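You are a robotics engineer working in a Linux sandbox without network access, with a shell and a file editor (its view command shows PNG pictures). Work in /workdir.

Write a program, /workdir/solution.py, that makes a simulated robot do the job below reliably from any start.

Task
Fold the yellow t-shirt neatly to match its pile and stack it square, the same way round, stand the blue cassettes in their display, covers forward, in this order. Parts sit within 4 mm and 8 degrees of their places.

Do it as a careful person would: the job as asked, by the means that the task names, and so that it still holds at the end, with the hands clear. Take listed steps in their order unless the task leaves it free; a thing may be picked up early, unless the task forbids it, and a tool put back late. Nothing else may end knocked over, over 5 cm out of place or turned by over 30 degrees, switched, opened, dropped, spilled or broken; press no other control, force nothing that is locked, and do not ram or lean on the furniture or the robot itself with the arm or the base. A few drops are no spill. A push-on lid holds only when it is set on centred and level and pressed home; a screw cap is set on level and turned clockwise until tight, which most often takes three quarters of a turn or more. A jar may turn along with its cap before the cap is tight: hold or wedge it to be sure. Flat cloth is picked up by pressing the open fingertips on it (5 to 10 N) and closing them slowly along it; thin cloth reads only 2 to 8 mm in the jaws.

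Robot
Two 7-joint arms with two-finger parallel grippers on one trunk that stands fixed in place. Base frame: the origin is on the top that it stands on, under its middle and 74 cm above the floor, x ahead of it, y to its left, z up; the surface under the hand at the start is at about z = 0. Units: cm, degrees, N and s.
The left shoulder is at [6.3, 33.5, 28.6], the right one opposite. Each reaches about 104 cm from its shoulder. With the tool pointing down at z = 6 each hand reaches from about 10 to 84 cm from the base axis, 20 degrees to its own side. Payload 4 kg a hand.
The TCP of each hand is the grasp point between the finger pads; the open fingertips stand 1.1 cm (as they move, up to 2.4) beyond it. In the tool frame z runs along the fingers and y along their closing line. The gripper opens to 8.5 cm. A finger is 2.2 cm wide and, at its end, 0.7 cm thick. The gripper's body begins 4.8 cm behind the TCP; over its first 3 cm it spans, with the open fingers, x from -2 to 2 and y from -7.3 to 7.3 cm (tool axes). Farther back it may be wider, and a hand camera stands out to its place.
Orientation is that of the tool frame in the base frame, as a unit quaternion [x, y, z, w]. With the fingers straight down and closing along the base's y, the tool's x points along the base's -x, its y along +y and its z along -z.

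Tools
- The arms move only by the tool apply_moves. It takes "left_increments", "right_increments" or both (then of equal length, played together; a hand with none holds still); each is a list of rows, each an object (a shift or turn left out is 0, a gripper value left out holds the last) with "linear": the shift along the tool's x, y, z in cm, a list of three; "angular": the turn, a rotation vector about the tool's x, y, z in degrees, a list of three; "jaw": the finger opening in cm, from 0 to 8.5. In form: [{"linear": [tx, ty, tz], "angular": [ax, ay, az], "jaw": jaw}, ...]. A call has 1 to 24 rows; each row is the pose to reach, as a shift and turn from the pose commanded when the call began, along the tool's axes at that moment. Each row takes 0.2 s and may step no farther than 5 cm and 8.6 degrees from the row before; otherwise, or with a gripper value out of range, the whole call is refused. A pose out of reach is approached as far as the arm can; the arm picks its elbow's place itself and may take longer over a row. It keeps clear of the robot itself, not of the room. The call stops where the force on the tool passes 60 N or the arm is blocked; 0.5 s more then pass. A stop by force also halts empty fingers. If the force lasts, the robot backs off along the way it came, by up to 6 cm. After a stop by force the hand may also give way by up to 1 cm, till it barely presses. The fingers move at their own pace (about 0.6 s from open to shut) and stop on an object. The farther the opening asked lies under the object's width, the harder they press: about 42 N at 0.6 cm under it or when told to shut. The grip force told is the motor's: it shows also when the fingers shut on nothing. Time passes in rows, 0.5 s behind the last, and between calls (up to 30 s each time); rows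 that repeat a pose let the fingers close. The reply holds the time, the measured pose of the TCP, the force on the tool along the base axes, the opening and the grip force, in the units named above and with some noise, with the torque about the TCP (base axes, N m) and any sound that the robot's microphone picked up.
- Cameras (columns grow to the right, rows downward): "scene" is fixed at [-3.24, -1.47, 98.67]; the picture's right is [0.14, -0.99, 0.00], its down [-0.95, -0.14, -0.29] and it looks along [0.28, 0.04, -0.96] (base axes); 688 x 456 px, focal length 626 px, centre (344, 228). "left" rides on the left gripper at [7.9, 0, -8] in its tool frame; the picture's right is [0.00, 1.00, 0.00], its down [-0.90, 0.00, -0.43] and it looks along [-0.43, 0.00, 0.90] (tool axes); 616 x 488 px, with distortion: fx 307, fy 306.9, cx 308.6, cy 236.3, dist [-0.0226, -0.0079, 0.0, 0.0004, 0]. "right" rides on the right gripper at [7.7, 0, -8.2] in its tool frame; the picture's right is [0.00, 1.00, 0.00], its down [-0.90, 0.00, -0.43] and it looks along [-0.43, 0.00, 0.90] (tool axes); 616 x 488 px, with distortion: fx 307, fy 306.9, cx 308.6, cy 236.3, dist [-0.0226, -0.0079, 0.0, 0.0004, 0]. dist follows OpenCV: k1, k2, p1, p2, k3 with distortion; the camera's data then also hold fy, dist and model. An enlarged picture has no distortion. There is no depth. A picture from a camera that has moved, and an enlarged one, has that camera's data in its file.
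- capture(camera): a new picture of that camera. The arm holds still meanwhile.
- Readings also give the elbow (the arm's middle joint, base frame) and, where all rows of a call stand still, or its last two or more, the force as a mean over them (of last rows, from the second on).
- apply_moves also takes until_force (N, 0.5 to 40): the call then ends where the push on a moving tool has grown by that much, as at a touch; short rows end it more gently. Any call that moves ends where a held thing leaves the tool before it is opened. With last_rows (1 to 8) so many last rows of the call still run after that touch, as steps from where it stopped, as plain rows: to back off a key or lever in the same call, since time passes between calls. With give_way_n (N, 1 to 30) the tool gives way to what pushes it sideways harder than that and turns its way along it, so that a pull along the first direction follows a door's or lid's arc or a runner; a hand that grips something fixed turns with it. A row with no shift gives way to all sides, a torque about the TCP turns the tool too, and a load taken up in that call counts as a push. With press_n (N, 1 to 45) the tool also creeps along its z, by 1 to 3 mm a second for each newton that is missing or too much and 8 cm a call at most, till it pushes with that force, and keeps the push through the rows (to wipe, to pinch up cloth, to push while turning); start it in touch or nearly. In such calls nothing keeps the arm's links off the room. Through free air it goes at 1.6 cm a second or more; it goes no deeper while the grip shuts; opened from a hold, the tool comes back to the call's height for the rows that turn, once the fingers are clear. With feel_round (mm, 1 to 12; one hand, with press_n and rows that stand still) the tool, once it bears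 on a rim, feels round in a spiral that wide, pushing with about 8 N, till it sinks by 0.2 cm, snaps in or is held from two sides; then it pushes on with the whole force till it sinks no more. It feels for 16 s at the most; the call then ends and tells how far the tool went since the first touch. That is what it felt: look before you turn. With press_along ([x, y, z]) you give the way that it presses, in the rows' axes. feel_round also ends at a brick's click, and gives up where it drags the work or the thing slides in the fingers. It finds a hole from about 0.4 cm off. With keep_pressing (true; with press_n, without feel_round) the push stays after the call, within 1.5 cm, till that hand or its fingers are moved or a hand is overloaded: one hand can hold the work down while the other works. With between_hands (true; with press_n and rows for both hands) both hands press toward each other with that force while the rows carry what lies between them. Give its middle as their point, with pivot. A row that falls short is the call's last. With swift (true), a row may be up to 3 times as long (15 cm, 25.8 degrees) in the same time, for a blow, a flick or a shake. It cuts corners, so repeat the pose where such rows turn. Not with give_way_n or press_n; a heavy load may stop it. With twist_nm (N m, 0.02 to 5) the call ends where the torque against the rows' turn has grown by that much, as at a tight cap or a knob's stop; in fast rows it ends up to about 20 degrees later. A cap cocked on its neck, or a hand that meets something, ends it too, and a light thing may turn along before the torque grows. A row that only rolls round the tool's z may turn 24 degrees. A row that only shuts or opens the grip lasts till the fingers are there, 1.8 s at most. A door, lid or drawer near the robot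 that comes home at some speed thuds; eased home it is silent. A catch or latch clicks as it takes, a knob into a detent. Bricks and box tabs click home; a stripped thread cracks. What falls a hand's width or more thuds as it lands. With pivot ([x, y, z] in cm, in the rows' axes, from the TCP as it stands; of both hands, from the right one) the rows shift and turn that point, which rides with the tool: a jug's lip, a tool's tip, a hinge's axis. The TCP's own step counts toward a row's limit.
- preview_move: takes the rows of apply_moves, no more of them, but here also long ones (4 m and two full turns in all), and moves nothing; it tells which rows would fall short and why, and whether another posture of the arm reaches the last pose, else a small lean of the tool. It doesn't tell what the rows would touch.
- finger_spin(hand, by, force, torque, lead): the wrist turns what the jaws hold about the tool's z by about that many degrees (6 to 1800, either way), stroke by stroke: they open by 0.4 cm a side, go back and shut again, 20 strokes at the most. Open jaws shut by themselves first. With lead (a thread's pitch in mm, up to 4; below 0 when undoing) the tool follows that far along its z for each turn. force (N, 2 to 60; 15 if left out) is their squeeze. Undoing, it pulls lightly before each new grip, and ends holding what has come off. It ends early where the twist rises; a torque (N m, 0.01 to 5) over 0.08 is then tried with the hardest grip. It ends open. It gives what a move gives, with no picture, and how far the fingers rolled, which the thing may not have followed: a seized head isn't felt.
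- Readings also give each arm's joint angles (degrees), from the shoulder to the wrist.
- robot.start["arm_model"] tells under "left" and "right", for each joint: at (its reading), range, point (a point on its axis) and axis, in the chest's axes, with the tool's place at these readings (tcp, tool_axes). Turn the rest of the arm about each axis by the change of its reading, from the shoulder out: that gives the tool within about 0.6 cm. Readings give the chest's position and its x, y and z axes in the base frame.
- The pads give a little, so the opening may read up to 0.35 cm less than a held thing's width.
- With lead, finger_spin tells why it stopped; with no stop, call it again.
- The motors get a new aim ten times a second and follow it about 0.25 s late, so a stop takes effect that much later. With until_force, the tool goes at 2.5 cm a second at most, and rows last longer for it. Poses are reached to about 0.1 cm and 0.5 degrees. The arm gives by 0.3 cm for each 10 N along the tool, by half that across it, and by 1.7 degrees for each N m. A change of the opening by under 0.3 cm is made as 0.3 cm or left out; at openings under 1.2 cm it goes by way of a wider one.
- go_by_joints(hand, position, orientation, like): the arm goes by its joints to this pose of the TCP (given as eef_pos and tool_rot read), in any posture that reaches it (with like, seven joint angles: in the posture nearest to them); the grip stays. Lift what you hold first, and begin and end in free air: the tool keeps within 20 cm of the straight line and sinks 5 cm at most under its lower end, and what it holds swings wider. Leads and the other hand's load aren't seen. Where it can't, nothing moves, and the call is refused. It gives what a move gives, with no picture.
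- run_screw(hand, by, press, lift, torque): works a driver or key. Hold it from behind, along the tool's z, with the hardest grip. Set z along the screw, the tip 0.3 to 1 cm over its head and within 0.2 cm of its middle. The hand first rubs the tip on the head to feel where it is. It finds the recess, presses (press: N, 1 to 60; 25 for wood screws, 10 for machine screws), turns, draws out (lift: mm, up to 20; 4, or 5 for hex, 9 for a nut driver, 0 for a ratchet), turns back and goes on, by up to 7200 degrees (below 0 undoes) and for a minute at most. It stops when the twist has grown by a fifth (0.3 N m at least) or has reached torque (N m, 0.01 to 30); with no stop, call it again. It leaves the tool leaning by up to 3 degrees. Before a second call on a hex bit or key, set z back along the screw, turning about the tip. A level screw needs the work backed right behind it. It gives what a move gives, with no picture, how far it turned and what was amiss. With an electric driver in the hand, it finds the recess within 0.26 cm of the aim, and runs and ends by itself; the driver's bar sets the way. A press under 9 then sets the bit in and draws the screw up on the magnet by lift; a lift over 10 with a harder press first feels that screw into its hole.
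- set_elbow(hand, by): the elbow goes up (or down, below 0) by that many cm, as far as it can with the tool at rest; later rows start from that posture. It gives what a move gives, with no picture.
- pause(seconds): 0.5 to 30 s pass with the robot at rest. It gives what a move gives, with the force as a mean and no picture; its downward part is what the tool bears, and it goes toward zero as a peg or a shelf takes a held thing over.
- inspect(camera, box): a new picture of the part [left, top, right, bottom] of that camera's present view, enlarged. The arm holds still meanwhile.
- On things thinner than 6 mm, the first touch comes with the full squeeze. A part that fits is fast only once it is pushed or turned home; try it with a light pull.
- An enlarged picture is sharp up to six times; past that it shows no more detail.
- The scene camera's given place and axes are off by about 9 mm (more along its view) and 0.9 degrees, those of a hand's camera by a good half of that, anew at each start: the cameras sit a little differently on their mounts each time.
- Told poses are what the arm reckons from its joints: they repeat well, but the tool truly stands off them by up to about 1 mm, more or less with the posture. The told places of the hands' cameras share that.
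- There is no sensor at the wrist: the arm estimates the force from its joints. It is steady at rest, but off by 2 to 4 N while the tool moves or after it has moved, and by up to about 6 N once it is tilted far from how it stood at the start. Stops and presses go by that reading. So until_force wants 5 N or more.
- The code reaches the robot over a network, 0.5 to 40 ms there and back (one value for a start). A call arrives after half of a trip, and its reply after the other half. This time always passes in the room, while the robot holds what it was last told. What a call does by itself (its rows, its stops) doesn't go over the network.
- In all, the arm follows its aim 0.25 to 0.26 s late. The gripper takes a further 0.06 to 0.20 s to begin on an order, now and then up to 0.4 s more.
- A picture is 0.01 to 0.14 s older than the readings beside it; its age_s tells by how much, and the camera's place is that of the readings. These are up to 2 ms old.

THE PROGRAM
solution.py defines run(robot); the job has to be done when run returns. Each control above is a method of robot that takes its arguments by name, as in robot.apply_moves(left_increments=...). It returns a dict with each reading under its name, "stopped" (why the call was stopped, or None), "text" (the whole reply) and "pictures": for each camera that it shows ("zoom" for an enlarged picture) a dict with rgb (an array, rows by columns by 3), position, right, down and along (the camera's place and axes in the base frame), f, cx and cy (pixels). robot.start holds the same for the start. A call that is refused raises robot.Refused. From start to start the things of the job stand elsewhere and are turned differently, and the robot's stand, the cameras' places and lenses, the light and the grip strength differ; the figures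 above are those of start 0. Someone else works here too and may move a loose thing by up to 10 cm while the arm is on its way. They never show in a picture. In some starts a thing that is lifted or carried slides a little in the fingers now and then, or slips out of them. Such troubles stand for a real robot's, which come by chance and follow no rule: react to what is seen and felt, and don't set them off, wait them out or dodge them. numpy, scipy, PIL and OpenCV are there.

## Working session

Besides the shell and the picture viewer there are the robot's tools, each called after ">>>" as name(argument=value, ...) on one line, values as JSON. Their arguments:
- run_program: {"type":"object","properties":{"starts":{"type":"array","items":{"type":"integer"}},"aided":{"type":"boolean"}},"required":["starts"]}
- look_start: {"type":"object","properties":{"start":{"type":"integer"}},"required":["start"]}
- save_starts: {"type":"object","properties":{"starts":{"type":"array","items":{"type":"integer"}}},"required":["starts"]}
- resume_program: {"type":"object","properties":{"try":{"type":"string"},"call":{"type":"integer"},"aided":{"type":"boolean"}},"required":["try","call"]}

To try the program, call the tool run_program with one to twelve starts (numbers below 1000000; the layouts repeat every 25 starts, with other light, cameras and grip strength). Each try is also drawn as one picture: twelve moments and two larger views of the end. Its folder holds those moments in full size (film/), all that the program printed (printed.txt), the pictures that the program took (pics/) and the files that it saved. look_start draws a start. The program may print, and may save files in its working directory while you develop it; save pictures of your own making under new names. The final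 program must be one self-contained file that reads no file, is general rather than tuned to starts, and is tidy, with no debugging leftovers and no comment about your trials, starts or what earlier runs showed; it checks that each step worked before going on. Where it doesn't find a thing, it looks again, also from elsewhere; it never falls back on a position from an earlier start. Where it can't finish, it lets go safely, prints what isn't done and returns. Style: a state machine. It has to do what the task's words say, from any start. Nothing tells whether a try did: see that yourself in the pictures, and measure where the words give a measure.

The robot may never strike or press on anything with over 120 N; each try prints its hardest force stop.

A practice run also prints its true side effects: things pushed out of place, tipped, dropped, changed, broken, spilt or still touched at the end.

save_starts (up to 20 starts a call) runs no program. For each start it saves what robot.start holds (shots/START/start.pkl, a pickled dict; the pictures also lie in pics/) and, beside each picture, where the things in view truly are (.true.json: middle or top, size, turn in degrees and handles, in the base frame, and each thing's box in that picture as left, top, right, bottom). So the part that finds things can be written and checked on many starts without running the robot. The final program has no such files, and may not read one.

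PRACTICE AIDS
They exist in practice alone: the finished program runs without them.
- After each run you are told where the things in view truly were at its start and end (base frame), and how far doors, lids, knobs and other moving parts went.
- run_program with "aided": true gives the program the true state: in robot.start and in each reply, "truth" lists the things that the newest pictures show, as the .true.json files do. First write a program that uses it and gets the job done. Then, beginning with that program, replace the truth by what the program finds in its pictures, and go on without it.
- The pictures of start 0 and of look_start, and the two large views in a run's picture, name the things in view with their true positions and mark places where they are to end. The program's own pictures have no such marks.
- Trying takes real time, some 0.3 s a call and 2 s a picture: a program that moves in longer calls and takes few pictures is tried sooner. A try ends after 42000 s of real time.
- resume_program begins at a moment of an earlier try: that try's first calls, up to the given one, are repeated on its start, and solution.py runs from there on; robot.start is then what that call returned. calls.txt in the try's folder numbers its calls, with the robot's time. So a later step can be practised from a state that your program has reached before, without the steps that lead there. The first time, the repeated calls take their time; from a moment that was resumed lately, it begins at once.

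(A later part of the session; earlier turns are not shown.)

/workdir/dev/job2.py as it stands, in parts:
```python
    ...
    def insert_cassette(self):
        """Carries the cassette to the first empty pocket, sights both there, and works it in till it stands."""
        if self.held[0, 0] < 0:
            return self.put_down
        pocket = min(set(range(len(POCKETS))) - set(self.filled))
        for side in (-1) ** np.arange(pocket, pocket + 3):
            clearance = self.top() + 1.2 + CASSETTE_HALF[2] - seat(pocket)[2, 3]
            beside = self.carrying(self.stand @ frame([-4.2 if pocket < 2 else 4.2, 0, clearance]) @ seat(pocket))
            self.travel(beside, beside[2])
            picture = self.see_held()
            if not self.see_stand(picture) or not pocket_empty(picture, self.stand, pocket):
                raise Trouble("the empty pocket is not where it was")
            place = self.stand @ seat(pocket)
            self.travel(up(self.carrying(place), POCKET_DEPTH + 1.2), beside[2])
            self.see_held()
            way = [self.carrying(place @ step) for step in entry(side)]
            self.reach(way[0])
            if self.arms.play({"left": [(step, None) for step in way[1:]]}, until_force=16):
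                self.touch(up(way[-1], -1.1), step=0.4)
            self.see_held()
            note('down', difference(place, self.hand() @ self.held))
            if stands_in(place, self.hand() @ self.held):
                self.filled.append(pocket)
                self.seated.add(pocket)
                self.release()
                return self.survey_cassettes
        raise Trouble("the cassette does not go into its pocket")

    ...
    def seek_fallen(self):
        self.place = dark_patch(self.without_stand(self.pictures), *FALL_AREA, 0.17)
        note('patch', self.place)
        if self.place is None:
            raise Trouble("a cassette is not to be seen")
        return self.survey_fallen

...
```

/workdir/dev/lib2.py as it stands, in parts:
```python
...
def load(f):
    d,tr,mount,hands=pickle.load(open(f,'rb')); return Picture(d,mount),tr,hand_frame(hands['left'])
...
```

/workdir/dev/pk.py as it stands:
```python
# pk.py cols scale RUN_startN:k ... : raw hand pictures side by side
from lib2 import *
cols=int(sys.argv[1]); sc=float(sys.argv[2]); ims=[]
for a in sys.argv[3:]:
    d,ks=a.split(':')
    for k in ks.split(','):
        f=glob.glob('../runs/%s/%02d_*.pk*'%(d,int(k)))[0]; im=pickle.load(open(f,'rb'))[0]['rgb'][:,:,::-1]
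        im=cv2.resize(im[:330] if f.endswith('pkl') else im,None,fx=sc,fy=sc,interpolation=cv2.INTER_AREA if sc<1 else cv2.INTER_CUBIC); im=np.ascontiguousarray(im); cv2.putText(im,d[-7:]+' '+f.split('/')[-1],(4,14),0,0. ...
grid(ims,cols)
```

>>> run_program(starts=[12,13,14,15,16,17,18,19,20,21,22,23], aided=true)

```text
start 12: the program ran to its end; ended at 651 s after 369 calls; force stops 0; side effects: tape is still touched; picture: runs/023_start12/film.png
truly, at the start (base frame, cm): yellow kids t-shirt middle [29.3, 20.9, 3.2], its own corners (two of the hem, then the upper outer ends) [[21.4, 20.5, 0.1], [28.6, 21.4, 0.1], [34.2, 11.1, 0.1], [23.8, 28.6, 0.1]], the middle of its top edge [37.7, 18.7, 0.5], 20% lying open; stepped cassette stand middle [24.5, -21.6, 4.4], turned 97.0 degrees; blue album cassette middle [42.2, -26.1, 4.4], turned -174.0 degrees; blue album cassette middle [41.6, -21.7, 4.4], turned -172.0 degrees; blue album cassette middle [41.1, -17.4, 4.4], turned -173.0 degrees; blue album cassette middle [40.6, -13.0, 4.4], turned -174.0 degrees; white tape board middle [31.7, -20.7, 0.5], turned 97.0 degrees
truly, at the end (base frame, cm): yellow kids t-shirt middle [29.3, 20.9, 3.2], its own corners (two of the hem, then the upper outer ends) [[21.4, 20.5, 0.1], [28.6, 21.4, 0.1], [34.2, 11.1, 0.1], [23.8, 28.6, 0.1]], the middle of its top edge [37.7, 18.7, 0.5], 20% lying open; stepped cassette stand middle [24.3, -21.5, 4.4], turned 97.0 degrees; blue album cassette middle [41.2, 8.0, 3.5], turned 160.0 degrees; blue album cassette middle [22.3, -21.8, 8.2], turned 96.0 degrees; blue album cassette middle [26.3, -21.4, 6.6], turned 97.0 degrees; blue album cassette middle [30.6, -20.9, 5.0], turned 97.0 degrees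; white tape board middle [31.6, -20.7, 0.5], turned 97.0 degrees; pink polishing cloth middle [13.8, -53.6, 1.8], its own corners [[14.8, -64.8, 0.1], [13.1, -55.4, 0.1], [4.9, -47.8, 0.1], [23.6, -52.1, 0.1]], 32% lying open
insert_cassette: forced
killed in take_cassette

start 13: the program ran to its end; ended at 503 s after 294 calls; force stops 0; side effects: none; picture: runs/023_start13/film.png
truly, at the start (base frame, cm): yellow kids t-shirt middle [28.7, 19.1, 3.2], its own corners (two of the hem, then the upper outer ends) [[36.6, 19.5, 0.1], [29.4, 18.6, 0.1], [23.8, 28.9, 0.1], [34.2, 11.4, 0.1]], the middle of its top edge [20.3, 21.3, 0.5], 20% lying open; stepped cassette stand middle [22.4, -19.2, 4.4], turned 95.0 degrees; blue album cassette middle [39.9, -24.4, 4.4], turned -176.0 degrees; blue album cassette middle [39.5, -20.1, 4.4], turned -174.0 degrees; blue album cassette middle [39.2, -15.7, 4.4], turned -175.0 degrees; blue album cassette middle [38.8, -11.3, 4.4], turned -176.0 degrees; white tape board middle [29.6, -18.7, 0.5], turned 95.0 degrees
truly, at the end (base frame, cm): yellow kids t-shirt middle [28.8, 19.0, 3.1], its own corners (two of the hem, then the upper outer ends) [[36.6, 19.5, 0.1], [29.4, 18.6, 0.1], [23.8, 28.9, 0.1], [34.6, 11.2, 0.1]], the middle of its top edge [20.3, 21.3, 0.5], 20% lying open; stepped cassette stand middle [22.1, -19.0, 4.4], turned 94.0 degrees; blue album cassette middle [15.9, -19.5, 9.8], turned 94.0 degrees; blue album cassette middle [20.0, -19.2, 8.2], turned 94.0 degrees; blue album cassette middle [24.1, -18.9, 6.6], turned 94.0 degrees; blue album cassette middle [28.3, -18.7, 5.0], turned 94.0 degrees; pink polishing cloth middle [13.8, -53.6, 1.8], its own corners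 [[14.8, -64.8, 0.1], [13.1, -55.4, 0.1], [4.8, -47.8, 0.1], [23.6, -52.1, 0.1]], 32% lying open; white tape board middle [29.6, -18.7, 0.5], turned 95.0 degrees
insert_cassette: forced
Done.

start 14: the program ran to its end; ended at 164 s after 106 calls; force stops 0; side effects: none; picture: runs/023_start14/film.png
truly, at the start (base frame, cm): yellow kids t-shirt middle [29.3, 20.9, 3.2], its own corners (two of the hem, then the upper outer ends) [[21.4, 20.5, 0.1], [28.6, 21.4, 0.1], [34.2, 11.1, 0.1], [23.8, 28.6, 0.1]], the middle of its top edge [37.7, 18.7, 0.5], 20% lying open; stepped cassette stand middle [24.6, -19.1, 4.4], turned 88.0 degrees; blue album cassette middle [41.4, -26.2, 4.4], turned 177.0 degrees; blue album cassette middle [41.5, -21.8, 4.4], turned 179.0 degrees; blue album cassette middle [41.6, -17.4, 4.4], turned 178.0 degrees; blue album cassette middle [41.8, -13.0, 4.4], turned 177.0 degrees; white tape board middle [31.8, -19.3, 0.5], turned 88.0 degrees; pink polishing cloth middle [13.8, -53.6, 1.8], its own corners [[14.8, -64.8, 0.1], [13.1, -55.4, 0.1], [4.8, -47.8, 0.1], [23.6, -52.1, 0.1]], 32% lying open
truly, at the end (base frame, cm): yellow kids t-shirt middle [29.3, 20.9, 3.2], its own corners (two of the hem, then the upper outer ends) [[21.4, 20.5, 0.1], [28.6, 21.4, 0.1], [34.2, 11.1, 0.1], [23.8, 28.6, 0.1]], the middle of its top edge [37.7, 18.7, 0.5], 20% lying open; stepped cassette stand middle [24.6, -18.8, 4.4], turned 89.0 degrees; blue album cassette middle [18.4, -18.8, 9.8], turned 89.0 degrees; blue album cassette middle [22.5, -18.9, 8.2], turned 88.0 degrees; blue album cassette middle [26.6, -19.0, 6.6], turned 89.0 degrees; blue album cassette middle [30.8, -19.1, 5.0], turned 88.0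 degrees; pink polishing cloth middle [13.8, -53.6, 1.8], its own corners [[14.8, -64.8, 0.1], [13.1, -55.4, 0.1], [4.8, -47.8, 0.1], [23.6, -52.1, 0.1]], 32% lying open; white tape board middle [31.8, -19.3, 0.5], turned 88.0 degrees
insert_cassette: forced
Done.

start 15: the program ran to its end; ended at 159 s after 102 calls; force stops 1, the hardest at 132 N; side effects: none; picture: runs/023_start15/film.png
truly, at the start (base frame, cm): yellow kids t-shirt middle [28.7, 19.1, 3.2], its own corners (two of the hem, then the upper outer ends) [[36.6, 19.5, 0.1], [29.4, 18.6, 0.1], [23.8, 28.9, 0.1], [34.2, 11.4, 0.1]], the middle of its top edge [20.3, 21.3, 0.5], 20% lying open; stepped cassette stand middle [24.4, -21.9, 4.4], turned 98.0 degrees; blue album cassette middle [42.1, -26.2, 4.4], turned -173.0 degrees; blue album cassette middle [41.5, -21.9, 4.4], turned -171.0 degrees; blue album cassette middle [40.9, -17.5, 4.4], turned -172.0 degrees; blue album cassette middle [40.3, -13.2, 4.4], turned -173.0 degrees; white tape board middle [31.5, -21.0, 0.5], turned 98.0 degrees
truly, at the end (base frame, cm): yellow kids t-shirt middle [28.7, 19.1, 3.2], its own corners (two of the hem, then the upper outer ends) [[36.6, 19.5, 0.1], [29.4, 18.6, 0.1], [23.8, 28.9, 0.1], [34.2, 11.4, 0.1]], the middle of its top edge [20.3, 21.3, 0.5], 20% lying open; stepped cassette stand middle [24.1, -21.7, 4.4], turned 97.0 degrees; blue album cassette middle [18.0, -22.6, 9.8], turned 97.0 degrees; blue album cassette middle [22.1, -22.1, 8.2], turned 97.0 degrees; blue album cassette middle [26.2, -21.4, 6.6], turned 97.0 degrees; blue album cassette middle [30.4, -21.0, 5.0], turned 97.0 degrees; pink polishing cloth middle [13.8, -53.6, 1.8], its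 own corners [[14.8, -64.8, 0.1], [13.1, -55.4, 0.1], [4.9, -47.8, 0.1], [23.6, -52.1, 0.1]], 32% lying open; white tape board middle [31.5, -21.0, 0.5], turned 98.0 degrees
insert_cassette: stopped in row 16 (left hand): the force on the tool passed its limit at 132 N (the readings are from after the stop); the commanded pose is now the measured one
Done.

start 16: the program ran to its end; ended at 209 s after 135 calls; force stops 0; side effects: none; picture: runs/023_start16/film.png
truly, at the start (base frame, cm): yellow kids t-shirt middle [29.3, 20.9, 3.2], its own corners (two of the hem, then the upper outer ends) [[21.4, 20.5, 0.1], [28.6, 21.4, 0.1], [34.2, 11.1, 0.1], [23.8, 28.6, 0.1]], the middle of its top edge [37.7, 18.7, 0.5], 20% lying open; stepped cassette stand middle [22.4, -23.2, 4.4], turned 99.0 degrees; blue album cassette middle [40.2, -27.1, 4.4], turned -172.0 degrees; blue album cassette middle [39.5, -22.8, 4.4], turned -170.0 degrees; blue album cassette middle [38.8, -18.4, 4.4], turned -171.0 degrees; blue album cassette middle [38.2, -14.1, 4.4], turned -172.0 degrees; white tape board middle [29.5, -22.1, 0.5], turned 99.0 degrees
truly, at the end (base frame, cm): yellow kids t-shirt middle [29.3, 20.9, 3.2], its own corners (two of the hem, then the upper outer ends) [[21.4, 20.5, 0.1], [28.6, 21.4, 0.1], [34.2, 11.1, 0.1], [23.8, 28.6, 0.1]], the middle of its top edge [37.7, 18.7, 0.5], 20% lying open; stepped cassette stand middle [22.1, -23.1, 4.4], turned 98.0 degrees; blue album cassette middle [20.1, -23.5, 8.2], turned 98.0 degrees; blue album cassette middle [24.1, -22.9, 6.6], turned 98.0 degrees; blue album cassette middle [15.9, -24.1, 9.8], turned 99.0 degrees; blue album cassette middle [28.3, -22.3, 5.0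], turned 99.0 degrees; pink polishing cloth middle [13.8, -53.6, 1.8], its own corners [[14.8, -64.8, 0.1], [13.1, -55.4, 0.1], [4.8, -47.8, 0.1], [23.6, -52.1, 0.1]], 32% lying open; white tape board middle [29.5, -22.1, 0.5], turned 99.0 degrees
insert_cassette: forced
Done.

start 17: the program ran to its end; ended at 532 s after 295 calls; force stops 0; side effects: none; picture: runs/023_start17/film.png
truly, at the start (base frame, cm): yellow kids t-shirt middle [28.7, 19.1, 3.2], its own corners (two of the hem, then the upper outer ends) [[36.6, 19.5, 0.1], [29.4, 18.6, 0.1], [23.8, 28.9, 0.1], [34.2, 11.4, 0.1]], the middle of its top edge [20.3, 21.3, 0.5], 20% lying open; stepped cassette stand middle [22.4, -20.7, 4.4], turned 91.0 degrees; blue album cassette middle [39.4, -27.1, 4.4], turned 180.0 degrees; blue album cassette middle [39.4, -22.7, 4.4], turned -178.0 degrees; blue album cassette middle [39.3, -18.3, 4.4], turned -179.0 degrees; blue album cassette middle [39.3, -13.9, 4.4], turned 180.0 degrees; white tape board middle [29.6, -20.6, 0.5], turned 91.0 degrees
truly, at the end (base frame, cm): yellow kids t-shirt middle [28.7, 19.1, 3.2], its own corners (two of the hem, then the upper outer ends) [[36.6, 19.5, 0.1], [29.4, 18.6, 0.1], [23.8, 28.9, 0.1], [34.2, 11.4, 0.1]], the middle of its top edge [20.3, 21.3, 0.5], 20% lying open; stepped cassette stand middle [22.2, -20.3, 4.4], turned 91.0 degrees; blue album cassette middle [20.2, -20.4, 8.2], turned 91.0 degrees; blue album cassette middle [28.4, -20.2, 5.0], turned 90.0 degrees; blue album cassette middle [15.9, -20.4, 9.8], turned 90.0 degrees; blue album cassette middle [24.3, -20.3, 6.6], turned 91.0 degrees; pink polishing cloth middle [13.8, -53.6, 1.8], its own corners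 [[14.8, -64.8, 0.1], [13.1, -55.4, 0.1], [4.8, -47.8, 0.1], [23.6, -52.1, 0.1]], 32% lying open; white tape board middle [29.6, -20.6, 0.5], turned 91.0 degrees
insert_cassette: stopped in row 5 (left hand): the held thing left the tool; the commanded pose is now the measured one
insert_cassette: forced
take_cassette: the cassette is no longer there
take_cassette: the cassette is no longer there
Done.

start 18: the program ran to its end; ended at 270 s after 165 calls; force stops 0; side effects: none; picture: runs/023_start18/film.png
truly, at the start (base frame, cm): yellow kids t-shirt middle [28.7, 19.1, 3.2], its own corners (two of the hem, then the upper outer ends) [[36.6, 19.5, 0.1], [29.4, 18.6, 0.1], [23.8, 28.9, 0.1], [34.2, 11.4, 0.1]], the middle of its top edge [20.3, 21.3, 0.5], 20% lying open; stepped cassette stand middle [23.3, -21.4, 4.4], turned 95.0 degrees; blue album cassette middle [40.8, -26.4, 4.4], turned -176.0 degrees; blue album cassette middle [40.4, -22.0, 4.4], turned -174.0 degrees; blue album cassette middle [40.0, -17.7, 4.4], turned -175.0 degrees; blue album cassette middle [39.7, -13.3, 4.4], turned -176.0 degrees; white tape board middle [30.5, -20.7, 0.5], turned 95.0 degrees
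truly, at the end (base frame, cm): yellow kids t-shirt middle [28.7, 19.1, 3.2], its own corners (two of the hem, then the upper outer ends) [[36.6, 19.5, 0.1], [29.4, 18.6, 0.1], [23.8, 28.9, 0.1], [34.2, 11.4, 0.1]], the middle of its top edge [20.3, 21.3, 0.5], 20% lying open; stepped cassette stand middle [23.4, -21.1, 4.4], turned 95.0 degrees; blue album cassette middle [21.4, -21.4, 8.2], turned 95.0 degrees; blue album cassette middle [25.4, -21.0, 6.6], turned 95.0 degrees; blue album cassette middle [17.2, -21.7, 9.8], turned 95.0 degrees; blue album cassette middle [29.6, -20.7, 5.0], turned 95.0 degrees; pink polishing cloth middle [13.8, -53.6, 1.8], its own corners [[14.8, -64.8, 0.1], [13.1, -55.4, 0.1], [4.8, -47.8, 0.1], [23.6, -52.1, 0.1]], 32% lying open; white tape board middle [30.5, -20.7, 0.5], turned 95.0 degrees
insert_cassette: forced
Done.

start 19: the program ran to its end; ended at 650 s after 393 calls; force stops 0; side effects: none; picture: runs/023_start19/film.png
truly, at the start (base frame, cm): yellow kids t-shirt middle [29.3, 20.9, 3.2], its own corners (two of the hem, then the upper outer ends) [[21.4, 20.5, 0.1], [28.6, 21.4, 0.1], [34.2, 11.1, 0.1], [23.8, 28.6, 0.1]], the middle of its top edge [37.7, 18.7, 0.5], 20% lying open; stepped cassette stand middle [24.6, -18.9, 4.4], turned 92.0 degrees; blue album cassette middle [41.9, -24.8, 4.4], turned -179.0 degrees; blue album cassette middle [41.7, -20.4, 4.4], turned -177.0 degrees; blue album cassette middle [41.5, -16.0, 4.4], turned -178.0 degrees; blue album cassette middle [41.4, -11.6, 4.4], turned -179.0 degrees; white tape board middle [31.8, -18.6, 0.5], turned 92.0 degrees
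truly, at the end (base frame, cm): yellow kids t-shirt middle [29.3, 20.9, 3.1], its own corners (two of the hem, then the upper outer ends) [[21.4, 20.5, 0.1], [28.6, 21.4, 0.1], [34.1, 11.2, 0.1], [23.8, 28.6, 0.1]], the middle of its top edge [37.7, 18.7, 0.5], 20% lying open; stepped cassette stand middle [23.8, -18.6, 4.4], turned 93.0 degrees; blue album cassette middle [25.9, -18.6, 6.6], turned 93.0 degrees; blue album cassette middle [31.8, -3.1, 0.9], turned 144.0 degrees; blue album cassette middle [30.1, -18.3, 5.0], turned 92.0 degrees; blue album cassette middle [21.7, -18.8, 8.2], turned 93.0 degrees; white tape board middle [31.9, -18.5, 0.5], turned 93.0 degrees; pink polishing cloth middle [13.8, -53.6, 1.8], its own corners [[14.8, -64.8, 0.1], [13.1, -55.4, 0.1], [4.8, -47.8, 0.1], [23.6, -52.1, 0.1]], 32% lying open
insert_cassette: stopped in row 4 (left hand): the held thing left the tool; the commanded pose is now the measured one
insert_cassette: forced
fetch_fallen: stopped in row 5 (right hand): the held thing left the tool; the commanded pose is now the measured one
insert_cassette: the empty pocket is not where it was
insert_cassette: the empty pocket is not where it was
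insert_cassette: the empty pocket is not where it was
insert_cassette: the empty pocket is not where it was
insert_cassette: the empty pocket is not where it was
insert_cassette: the empty pocket is not where it was
insert_cassette: the empty pocket is not where it was
insert_cassette: the empty pocket is not where it was
insert_cassette: the empty pocket is not where it was
insert_cassette: the empty pocket is not where it was
insert_cassette: the empty pocket is not where it was
insert_cassette: stopped in row 8 (left hand): the held thing left the tool; the commanded pose is now the measured one
killed in survey_cassettes

start 20: the program ran to its end; ended at 370 s after 205 calls; force stops 0; side effects: none; picture: runs/023_start20/film.png
truly, at the start (base frame, cm): yellow kids t-shirt middle [29.3, 20.9, 3.2], its own corners (two of the hem, then the upper outer ends) [[21.4, 20.5, 0.1], [28.6, 21.4, 0.1], [34.2, 11.1, 0.1], [23.8, 28.6, 0.1]], the middle of its top edge [37.7, 18.7, 0.5], 20% lying open; stepped cassette stand middle [22.6, -18.9, 4.4], turned 84.0 degrees; blue album cassette middle [38.9, -27.1, 4.4], turned 173.0 degrees; blue album cassette middle [39.3, -22.7, 4.4], turned 175.0 degrees; blue album cassette middle [39.7, -18.3, 4.4], turned 174.0 degrees; blue album cassette middle [40.1, -14.0, 4.4], turned 173.0 degrees; white tape board middle [29.8, -19.6, 0.5], turned 84.0 degrees
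truly, at the end (base frame, cm): yellow kids t-shirt middle [29.3, 20.9, 3.2], its own corners (two of the hem, then the upper outer ends) [[21.4, 20.5, 0.1], [28.6, 21.4, 0.1], [34.2, 11.1, 0.1], [23.8, 28.6, 0.1]], the middle of its top edge [37.7, 18.7, 0.5], 20% lying open; stepped cassette stand middle [22.5, -18.8, 4.4], turned 84.0 degrees; blue album cassette middle [24.5, -19.1, 6.6], turned 84.0 degrees; blue album cassette middle [28.7, -19.5, 5.0], turned 85.0 degrees; blue album cassette middle [16.2, -18.3, 9.8], turned 84.0 degrees; blue album cassette middle [20.4, -18.7, 8.2], turned 84.0 degrees; pink polishing cloth middle [13.8, -53.6, 1.8], its own corners [[14.8, -64.8, 0.1], [13.1, -55.4, 0.1], [4.8, -47.8, 0.1], [23.6, -52.1, 0.1]], 32% lying open; white tape board middle [29.8, -19.6, 0.5], turned 85.0 degrees
insert_cassette: forced
Done.

start 21: the program ran to its end; ended at 307 s after 182 calls; force stops 0; side effects: none; picture: runs/023_start21/film.png
truly, at the start (base frame, cm): yellow kids t-shirt middle [29.3, 20.9, 3.2], its own corners (two of the hem, then the upper outer ends) [[21.4, 20.5, 0.1], [28.6, 21.4, 0.1], [34.2, 11.1, 0.1], [23.8, 28.6, 0.1]], the middle of its top edge [37.7, 18.7, 0.5], 20% lying open; stepped cassette stand middle [22.4, -22.2, 4.4], turned 97.0 degrees; blue album cassette middle [40.1, -26.8, 4.4], turned -174.0 degrees; blue album cassette middle [39.6, -22.4, 4.4], turned -172.0 degrees; blue album cassette middle [39.1, -18.0, 4.4], turned -173.0 degrees; blue album cassette middle [38.5, -13.7, 4.4], turned -174.0 degrees; white tape board middle [29.6, -21.4, 0.5], turned 97.0 degrees
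truly, at the end (base frame, cm): yellow kids t-shirt middle [29.3, 20.9, 3.2], its own corners (two of the hem, then the upper outer ends) [[21.4, 20.5, 0.1], [28.6, 21.4, 0.1], [34.2, 11.1, 0.1], [23.8, 28.6, 0.1]], the middle of its top edge [37.7, 18.7, 0.5], 20% lying open; stepped cassette stand middle [22.0, -22.0, 4.4], turned 97.0 degrees; blue album cassette middle [19.9, -22.3, 8.2], turned 97.0 degrees; blue album cassette middle [24.0, -21.8, 6.6], turned 97.0 degrees; blue album cassette middle [28.2, -21.3, 5.0], turned 97.0 degrees; blue album cassette middle [15.8, -22.9, 9.8], turned 98.0 degrees; pink polishing cloth middle [13.8, -53.6, 1.8], its own corners [[14.8, -64.8, 0.1], [13.1, -55.4, 0.1], [4.8, -47.8, 0.1], [23.6, -52.1, 0.1]], 32% lying open; white tape board middle [29.6, -21.4, 0.5], turned 97.0 degrees
insert_cassette: forced
Done.

start 22: the program ran to its end; ended at 165 s after 107 calls; force stops 0; side effects: none; picture: runs/023_start22/film.png
truly, at the start (base frame, cm): yellow kids t-shirt middle [29.3, 20.9, 3.2], its own corners (two of the hem, then the upper outer ends) [[21.4, 20.5, 0.1], [28.6, 21.4, 0.1], [34.2, 11.1, 0.1], [23.8, 28.6, 0.1]], the middle of its top edge [37.7, 18.7, 0.5], 20% lying open; stepped cassette stand middle [22.8, -19.5, 4.4], turned 88.0 degrees; blue album cassette middle [39.5, -26.7, 4.4], turned 177.0 degrees; blue album cassette middle [39.7, -22.3, 4.4], turned 179.0 degrees; blue album cassette middle [39.8, -17.9, 4.4], turned 178.0 degrees; blue album cassette middle [39.9, -13.5, 4.4], turned 177.0 degrees; white tape board middle [30.0, -19.8, 0.5], turned 88.0 degrees; pink polishing cloth middle [13.8, -53.6, 1.8], its own corners [[14.8, -64.8, 0.1],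 [13.1, -55.4, 0.1], [4.8, -47.8, 0.1], [23.6, -52.1, 0.1]], 32% lying open
truly, at the end (base frame, cm): yellow kids t-shirt middle [29.3, 20.9, 3.2], its own corners (two of the hem, then the upper outer ends) [[21.4, 20.5, 0.1], [28.6, 21.4, 0.1], [34.2, 11.1, 0.1], [23.8, 28.6, 0.1]], the middle of its top edge [37.7, 18.7, 0.5], 20% lying open; stepped cassette stand middle [22.6, -19.5, 4.4], turned 89.0 degrees; blue album cassette middle [16.3, -19.4, 9.8], turned 88.0 degrees; blue album cassette middle [20.5, -19.5, 8.2], turned 88.0 degrees; blue album cassette middle [24.6, -19.6, 6.6], turned 89.0 degrees; blue album cassette middle [28.8, -19.7, 5.0], turned 88.0 degrees; pink polishing cloth middle [13.8, -53.6, 1.8], its own corners [[14.8, -64.8, 0.1], [13.1, -55.4, 0.1], [4.8, -47.8, 0.1], [23.6, -52.1, 0.1]], 32% lying open; white tape board middle [30.0, -19.8, 0.5], turned 88.0 degrees
insert_cassette: forced
Done.

start 23: the program ran to its end; ended at 273 s after 165 calls; force stops 0; side effects: none; picture: runs/023_start23/film.png
truly, at the start (base frame, cm): yellow kids t-shirt middle [28.7, 19.1, 3.2], its own corners (two of the hem, then the upper outer ends) [[36.6, 19.5, 0.1], [29.4, 18.6, 0.1], [23.8, 28.9, 0.1], [34.2, 11.4, 0.1]], the middle of its top edge [20.3, 21.3, 0.5], 20% lying open; stepped cassette stand middle [20.9, -19.9, 4.4], turned 88.0 degrees; blue album cassette middle [37.6, -27.1, 4.4], turned 177.0 degrees; blue album cassette middle [37.8, -22.7, 4.4], turned 179.0 degrees; blue album cassette middle [37.9, -18.3, 4.4], turned 178.0 degrees; blue album cassette middle [38.1, -13.9, 4.4], turned 177.0 degrees; white tape board middle [28.1, -20.2, 0.5], turned 88.0 degrees
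truly, at the end (base frame, cm): yellow kids t-shirt middle [28.7, 19.0, 3.2], its own corners (two of the hem, then the upper outer ends) [[36.6, 19.5, 0.1], [29.4, 18.6, 0.1], [23.8, 28.9, 0.1], [34.2, 11.3, 0.1]], the middle of its top edge [20.3, 21.3, 0.5], 20% lying open; stepped cassette stand middle [20.8, -19.7, 4.4], turned 89.0 degrees; blue album cassette middle [18.7, -19.8, 8.2], turned 88.0 degrees; blue album cassette middle [14.5, -19.7, 9.8], turned 89.0 degrees; blue album cassette middle [22.8, -19.9, 6.6], turned 89.0 degrees; blue album cassette middle [27.1, -20.0, 5.0], turned 89.0 degrees; pink polishing cloth middle [13.8, -53.6, 1.8], its own corners [[14.8, -64.8, 0.1], [13.1, -55.4, 0.1], [4.8, -47.8, 0.1], [23.6, -52.1, 0.1]], 32% lying open; white tape board middle [28.1, -20.2, 0.5], turned 88.0 degrees
insert_cassette: forced
Done.
```

```bash
cd /workdir; for s in 12 13 14 15 16 17 18 19 20 21 22 23; do echo "== $s: $(grep STATE runs/023_start$s/log.txt | sed 's/STATE //; s/survey_cassettes/S/; s/take_cassette/T/; s/insert_cassette/I/; s/survey_fallen/sf/; s/_fallen//; s/put_down/P/; s/_cassette//' | tr '\n' ' ' | cut -c21-330)"; grep TRUTH runs/023_start$s/log.txt | cut -c13-220; done;  grep -h "left the tool.*EARLY" runs/023_start*/log.txt | cut -c1-110; grep -B1 "TROUBLE stopped in row 16" runs/023_start15/log.txt | cut -c1-150
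```

```text
== 12: S T I P S seek sf fetch drag sf fetch sf tip sf tip T I S seek sf fetch sf fetch sf tip sf tip T I S seek sf fetch sf fetch sf tip sf tip T I S seek sf fetch sf tip sf tip T 
[([24.5, -21.6, 4.4], 97.0, 0), ([42.8, -31.8, 1.3], -173.0, 98), ([42.2, -26.5, 2.8], -173.0, 71), ([41.6, -21.3, 2.8], -173.0, 71), ([40.9, -15.9, 2.8], -173.0, 72)]
== 13: S T I S T I P S seek sf fetch drag sf fetch sf tip sf tip T I S seek sf fetch sf tip sf tip T I S seek sf fetch sf tip sf tip T I S 
[([22.5, -19.2, 4.4], 94.0, 0), ([40.1, -29.8, 1.4], -178.0, 98), ([39.8, -23.9, 2.8], -177.0, 73), ([39.2, -16.7, 1.8], -174.0, 90), ([28.7, -18.9, 5.0], 95.0, 0)]
== 14: S T I S T I S T I S T I P S T I S 
[([24.6, -18.8, 4.4], 88.0, 0), ([41.1, -25.8, 4.4], 172.0, 0), ([22.6, -18.9, 8.2], 88.0, 0), ([26.6, -19.0, 6.6], 88.0, 0), ([30.9, -19.1, 5.0], 88.0, 0)]
== 15: S T I S T I S T I S T I P T I S 
== 16: S T I S T I P S T I S T I S seek sf tip T I S 
[([22.2, -23.2, 4.4], 99.0, 0), ([40.2, -27.1, 4.4], -172.0, 0), ([39.5, -22.8, 4.4], -170.0, 0), ([40.0, 2.6, 5.5], 154.0, 90), ([28.4, -22.4, 5.0], 99.0, 0)]
== 17: S T I P S T I S T I S T I P S T P S T P S T I S seek sf fetch drag sf fetch sf fetch sf tip sf drag sf S seek sf fetch sf fetch sf tip sf tip T I S 
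[([22.4, -20.5, 4.4], 91.0, 0), ([39.4, -27.1, 4.4], 180.0, 0), ([28.7, -20.4, 5.0], 90.0, 0), ([35.0, -19.4, 1.8], 94.0, 90), ([24.5, -20.4, 6.6], 91.0, 0)]
== 18: S T I P S T I S T I S T I S seek sf fetch sf tip sf tip T I S 
[([23.3, -21.4, 4.4], 95.0, 0), ([40.8, -26.4, 4.4], -176.0, 0), ([41.2, -22.4, 4.4], -170.0, 0), ([42.0, -14.4, 1.8], 172.0, 90), ([34.1, -16.7, 4.4], 88.0, 0)]
== 19: S T I P S T I S T I P S T I S seek sf fetch sf tip sf tip T I S seek sf fetch P S seek sf fetch drag sf fetch sf tip sf tip T I P T I P T I P T I P T I P T I P T I P T I P T I P T I P T I P T I P S 
[([24.6, -18.9, 4.4], 92.0, 0), ([41.9, -24.8, 4.4], -179.0, 0), ([41.4, -18.9, 6.4], -147.0, 90), ([30.9, -18.7, 5.0], 92.0, 0), ([42.2, -5.3, 0.9], -175.0, 90)]
== 20: S T I P S T I S T I S T S T drag sf fetch drag sf fetch sf fetch sf tip sf tip T I S T I S 
[([22.6, -18.9, 4.4], 84.0, 0), ([38.9, -27.1, 4.4], 173.0, 0), ([39.3, -22.7, 4.4], 175.0, 0), ([39.7, -18.3, 4.4], 174.0, 0), ([40.1, -16.1, 4.4], 174.0, 0)]
== 21: S T I P S T I S T I S T I S seek sf fetch sf fetch sf tip sf tip T I S 
[([22.4, -22.2, 4.4], 97.0, 0), ([40.1, -26.8, 4.4], -174.0, 0), ([39.6, -22.4, 4.4], -172.0, 0), ([39.1, -18.0, 4.4], -173.0, 0), ([34.7, -8.6, 1.5], -110.0, 92)]
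== 22: S T I S T I P S T I S T I S T I S 
[([22.6, -19.5, 4.4], 88.0, 0), ([39.5, -26.7, 4.4], 177.0, 0), ([39.7, -22.3, 4.4], 179.0, 0), ([36.5, -18.5, 4.4], 158.0, 0), ([28.8, -19.8, 5.0], 88.0, 0)]
== 23: S T I S T I S T I P S T I S seek sf fetch sf tip sf tip T I S 
[([20.9, -19.7, 4.4], 88.0, 0), ([37.6, -27.1, 4.4], 177.0, 0), ([36.1, -20.7, 1.8], 178.0, 90), ([23.0, -19.9, 6.6], 88.0, 0), ([27.2, -20.1, 5.0], 88.0, 0)]
  . t 47.4 real 147 l [36.0, -15.5, 13.2, -21.3, 3.9, -1.7] w1.2 e[19, 9, 61] stopped in row 5 (left hand): th
  . t 48.5 real 145 l [39.1, -12.7, 13.2, -12.1, 5.9, -1.1] w1.19 e[20, 11, 61] stopped in row 4 (left hand): 
  . t 294.1 real 953 r [41.3, -14.7, 22.6, -0.1, -0.3, -0.2] w1.19 e[21, -35, 68] stopped in row 5 (right hand
  . t 639.4 real 2308 l [31.7, -2.4, 17.1, -32.4, 2.9, -3.1] w1.16 e[4, 10, 64] stopped in row 8 (left hand): 
  . t 125.6 real 366 l [35.8, -20.1, 7.4, -86.4, 34.8, -4.1] w1.68 e[13, 3, 58] stopped in row 16 (left hand): the force on the tool passed its limit 
TROUBLE stopped in row 16 (left hand): the force on the tool passed its limit at 132 N (the readings are from after the stop); the commanded pose is n
```

```bash
cd /workdir; grep -n "the empty pocket" runs/023_start19/log.txt | head -3; n=$(grep -n "the empty pocket" runs/023_start19/log.txt | head -1 | cut -d: -f1); head -n $((n+24)) runs/023_start19/log.txt | grep -v -E "^far|^  fit" | tail -62 | cut -c1-150
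```

```text
750:TROUBLE the empty pocket is not where it was
769:TROUBLE the empty pocket is not where it was
788:TROUBLE the empty pocket is not where it was
  . t 403.4 real 1294 l [41.8, 10.8, 0.7, -109.8, -13.7, -41.2] w7.03 e[39, 20, 52]  
  . t 407.5 real 1316 l [40.4, 8.2, 9.9, -19.7, -42.4, 15.4] w7.03 e[33, 4, 43]  
  . t 409.2 real 1322 l [40.4, 8.1, 8.5, -19.8, -42.5, 15.3] w7.0 e[33, 4, 42] stopped in row 6 (left hand): the force on the tool changed by as much 
  . t 410.3 real 1325 l [40.4, 8.1, 8.5, -19.7, -42.6, 15.2] w8.12 e[33, 4, 42]  
  . t 411.2 real 1328 l [43.7, 6.9, 12.0, -20.0, -36.9, 11.5] w8.12 e[33, 5, 45]  
STATE survey_fallen
  . t 412.1 real 1330 l [43.7, 6.9, 16.0, -19.6, -34.0, 9.6] w8.12 e[31, 6, 48]  
  . t 414.8 real 1337 l [41.0, 14.4, 21.6, -90.2, 0.1, -8.0] w8.51 e[13, 21, 68]  
  pic 70_survey_fallen
  . t 416.5 real 1343 l [41.1, 22.9, 15.9, -90.3, 0.2, -38.0] w8.51 e[26, 28, 65]  
  pic 71_survey_fallen
  . t 419.4 real 1352 l [55.1, 8.0, 16.6, -180.2, -26.4, -4.1] w8.51 e[39, 16, 48]  
  pic 72_survey_fallen
shade [1 0 0] [-0.27]
shade [-1  0  0] []
fallen 0.73 (3.5, 0.85, 5.45) [40.67  7.97  5.37  0.18  0.48 71.1 ]
STATE tip_fallen
  . t 423.0 real 1362 l [42.1, 11.9, 11.4, -108.8, -14.9, -42.8] w3.7 e[33, 21, 58]  
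  . t 425.5 real 1368 l [40.9, 8.9, 8.1, -108.9, -15.0, -42.7] w3.7 e[34, 19, 57]  
  . t 427.3 real 1374 l [41.0, 8.9, 8.2, -109.0, -15.0, -42.6] w1.68 e[34, 20, 57]  
  . t 431.2 real 1397 l [43.7, 7.1, 6.0, -20.0, -39.7, 13.9] w1.68 e[35, 5, 40]  
  . t 432.9 real 1423 l [43.7, 7.1, 4.4, -20.2, -41.3, 14.8] w1.68 e[36, 5, 38] stopped in row 6 (left hand): the force on the tool changed by as much
  . t 434.1 real 1431 l [43.7, 7.1, 4.4, -20.2, -40.8, 14.5] w2.81 e[36, 5, 38]  
  . t 435.0 real 1433 l [46.9, 5.9, 8.1, -20.2, -34.7, 10.7] w2.81 e[35, 6, 41]  
STATE take_cassette
  . t 437.1 real 1438 l [40.0, 8.3, 10.4, -19.9, 8.2, -3.0] w3.4 e[9, 5, 60]  
  pic 73_take_cassette
spine 1.0 [ 0.12  0.14  0.11  0.    2.34 -0.12]
  . t 438.6 real 1444 l [40.7, 8.2, 8.0, -20.0, 5.9, -2.1] w2.61 e[11, 3, 58]  
  . t 440.7 real 1451 l [41.1, 8.1, 4.2, -19.8, 5.9, -2.1] w2.61 e[14, 2, 56]  
  . t 442.0 real 1458 l [41.1, 8.1, 4.3, -19.8, 5.9, -2.1] w1.68 e[13, 2, 56]  
STATE insert_cassette
  . t 445.0 real 1475 l [22.3, -18.5, 17.0, -87.4, 1.3, -9.0] w1.68 e[-1, 6, 60]  
  pic 74_insert_cassette
spine 1.0 [-0.05  0.06 -0.64  0.   -1.74 -0.14]
held [-0.26  0.06 -1.79 -0.01  6.88 -0.14]
stand 0.52 [ 0.18 -0.24 -0.    0.    0.   -0.19]
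TROUBLE the empty pocket is not where it was
STATE put_down
  . t 448.5 real 1491 l [37.0, 1.0, 7.7, 0.3, 7.6, 0.1] w1.68 e[4, 0, 55]  
  . t 450.4 real 1496 l [37.0, 0.9, 5.3, 0.2, 7.3, 0.1] w1.68 e[5, -1, 53] stopped in row 7 (left hand): the force on the tool changed by as much as w
  . t 451.5 real 1499 l [37.0, 0.9, 5.4, 0.2, 7.8, -0.1] w2.84 e[5, -1, 53]  
  . t 452.4 real 1501 l [36.3, 0.9, 10.4, 0.2, 7.8, -0.1] w2.84 e[3, 1, 56]  
STATE take_cassette
  . t 453.3 real 1503 l [36.2, 1.1, 10.4, 0.1, 8.1, -0.3] w3.4 e[3, 1, 56]  
  pic 75_take_cassette
spine 1.0 [-0.11 -0.03 -0.04  0.    0.44  0.13]
  . t 454.8 real 1509 l [36.4, 1.1, 8.0, 0.1, 7.8, -0.3] w2.64 e[4, 0, 55]  
  . t 456.9 real 1514 l [36.9, 1.0, 4.2, 0.1, 7.8, -0.2] w2.64 e[5, -1, 53]  
  . t 458.2 real 1518 l [36.9, 1.0, 4.2, 0.1, 7.8, -0.2] w1.68 e[5, -1, 53]  
STATE insert_cassette
  . t 461.6 real 1529 l [22.5, -18.5, 17.2, -87.2, 0.8, -8.7] w1.68 e[0, 6, 61]  
  pic 76_insert_cassette
spine 1.0 [ 0.    0.11  0.59  0.   -0.33 -0.17]
held [-0.12  0.11 -0.61 -0.01  7.91 -0.17]
stand 0.24 [ 0.1  -0.01 -0.    0.    0.    1.83]
TROUBLE the empty pocket is not where it was
STATE put_down
  . t 465.3 real 1543 l [37.1, 7.0, 6.6, 0.2, 8.3, -0.3] w1.68 e[6, 2, 57]  
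  . t 467.0 real 1548 l [37.1, 6.9, 4.7, 0.1, 8.3, -0.3] w1.68 e[7, 1, 56] stopped in row 6 (left hand): the force on the tool changed by as much as w
  . t 468.1 real 1551 l [37.1, 6.9, 4.7, 0.1, 8.3, -0.3] w2.81 e[7, 1, 56]  
  . t 469.0 real 1553 l [36.4, 6.9, 9.8, 0.1, 8.3, -0.3] w2.81 e[5, 3, 58]  
```

```bash
cd /workdir/dev; python3 pk.py 3 0.8 023_start19:74,76,78 023_start13:$(ls ../runs/023_start13/*insert*.pkl | tail -3 | head -1 | sed 's/.*\///; s/_.*//') 023_start19:$(ls ../runs/023_start19/*survey_cass*.pkl | sort -V | tail -2 | sed 's/.*\///; s/_.*//' | tr '\n' ',' | sed 's/,$//'); grep -E "^stand|STATE (survey_cass|drag|fetch)" ../runs/023_start19/log.txt | tail -32 | cut -c1-100; python3 - <<'E'
import pickle,glob
for f in sorted(glob.glob('/workdir/runs/023_start19/*.pkl'),key=lambda f:int(f.split('/')[-1].split('_')[0]))[48:76:3]:
    tr=pickle.load(open(f,'rb'))[1]
    print(f.split('/')[-1],[(t['centre'],t['yaw'],t['tilt']) for t in tr if 'cassette' in t['name']])
E
```

```text
stand 0.97 [-0.   -0.03  0.03  0.    0.    0.02]
stand 0.98 [ 0.01  0.    0.    0.    0.   -0.17]
STATE survey_cassettes
stand 1.0 [-0.07  0.03  0.01  0.    0.    0.05]
STATE survey_cassettes
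stand 1.0 [-0.   -0.03  0.01  0.    0.    0.01]
stand 0.93 [ 0.04 -0.01 -0.    0.    0.   -0.24]
STATE survey_cassettes
stand 1.0 [0.12 0.2  0.01 0.   0.   0.24]
STATE fetch_fallen
stand 1.0 [ 0.14  0.11 -0.01  0.    0.    0.52]
STATE survey_cassettes
stand 1.0 [-0.23  0.2  -0.01  0.    0.    0.04]
STATE fetch_fallen
STATE survey_cassettes
stand 1.0 [ 0.02  0.07 -0.01  0.    0.    0.12]
STATE fetch_fallen
STATE drag_cassette
STATE fetch_fallen
stand 0.52 [ 0.18 -0.24 -0.    0.    0.   -0.19]
stand 0.24 [ 0.1  -0.01 -0.    0.    0.    1.83]
stand 0.19 [ 0.   -0.17 -0.    0.    0.    0.3 ]
stand 0.24 [ 0.13  0.04 -0.    0.    0.    2.04]
stand 0.19 [ 0.   -0.15 -0.    0.    0.    0.39]
stand 0.19 [ 0.   -0.17 -0.    0.    0.    0.21]
stand 0.19 [ 0.   -0.2  -0.    0.    0.    0.26]
stand 0.19 [ 0.   -0.18 -0.    0.    0.    0.17]
stand 0.19 [ 0.   -0.13 -0.    0.    0.    0.37]
stand 0.24 [ 0.07 -0.13 -0.    0.    0.    0.48]
stand 0.19 [ 0.   -0.16 -0.    0.    0.    0.35]
STATE survey_cassettes
stand 0.2 [ 0.   -0.18  0.    0.    0.    0.32]
50_survey_cassettes.pkl [([24.6, -18.4, 4.4], 93.0, 0), ([26.7, -18.4, 6.6], 93.0, 0), ([41.5, -18.7, 6.4], 175.0, 90), ([30.9, -18.2, 5.0], 92.0, 0), ([22.6, -18.6, 8.2], 93.0, 0)]
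53_survey_fallen.pkl [([24.6, -18.4, 4.4], 93.0, 0), ([26.7, -18.4, 6.6], 93.0, 0), ([41.5, -18.7, 6.4], 175.0, 90), ([30.9, -18.2, 5.0], 92.0, 0), ([22.6, -18.6, 8.2], 93.0, 0)]
56_survey_cassettes.pkl [([24.6, -18.4, 4.4], 93.0, 0), ([26.7, -18.4, 6.6], 93.0, 0), ([37.7, -25.7, 1.8], -113.0, 90), ([30.9, -18.2, 5.0], 92.0, 0), ([22.6, -18.6, 8.2], 93.0, 0)]
59_survey_cassettes.pkl [([24.6, -18.4, 4.4], 93.0, 0), ([26.7, -18.4, 6.6], 93.0, 0), ([37.7, -25.7, 1.8], -113.0, 90), ([30.9, -18.2, 5.0], 92.0, 0), ([22.6, -18.6, 8.2], 93.0, 0)]
62_survey_fallen.pkl [([24.6, -18.4, 4.4], 93.0, 0), ([26.7, -18.4, 6.6], 93.0, 0), ([37.7, -25.7, 1.8], -113.0, 90), ([30.9, -18.2, 5.0], 92.0, 0), ([22.6, -18.6, 8.2], 93.0, 0)]
65_survey_fallen.pkl [([24.6, -18.4, 4.4], 93.0, 0), ([26.7, -18.4, 6.6], 93.0, 0), ([41.8, -27.1, 1.7], -113.0, 93), ([31.0, -18.2, 5.0], 92.0, 0), ([22.6, -18.6, 8.2], 93.0, 0)]
68_survey_fallen.pkl [([24.6, -18.4, 4.4], 93.0, 0), ([26.7, -18.4, 6.6], 93.0, 0), ([41.1, 8.1, 0.9], -110.0, 90), ([31.0, -18.2, 5.0], 92.0, 0), ([22.6, -18.6, 8.2], 93.0, 0)]
71_survey_fallen.pkl [([24.6, -18.4, 4.4], 93.0, 0), ([26.7, -18.4, 6.6], 93.0, 0), ([40.7, 8.0, 5.5], -19.0, 90), ([31.0, -18.2, 5.0], 92.0, 0), ([22.6, -18.6, 8.2], 93.0, 0)]
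74_insert_cassette.pkl [([23.8, -18.6, 4.4], 93.0, 0), ([25.9, -18.6, 6.6], 93.0, 0), ([22.4, -18.5, 15.2], 93.0, 3), ([30.1, -18.3, 5.0], 92.0, 1), ([21.2, -18.8, 8.3], 93.0, 9)]
77_take_cassette.pkl [([23.8, -18.6, 4.4], 93.0, 0), ([25.9, -18.6, 6.6], 93.0, 0), ([37.0, 6.9, 3.5], -180.0, 0), ([30.1, -18.3, 5.0], 92.0, 0), ([21.7, -18.8, 8.2], 93.0, 0)]
```

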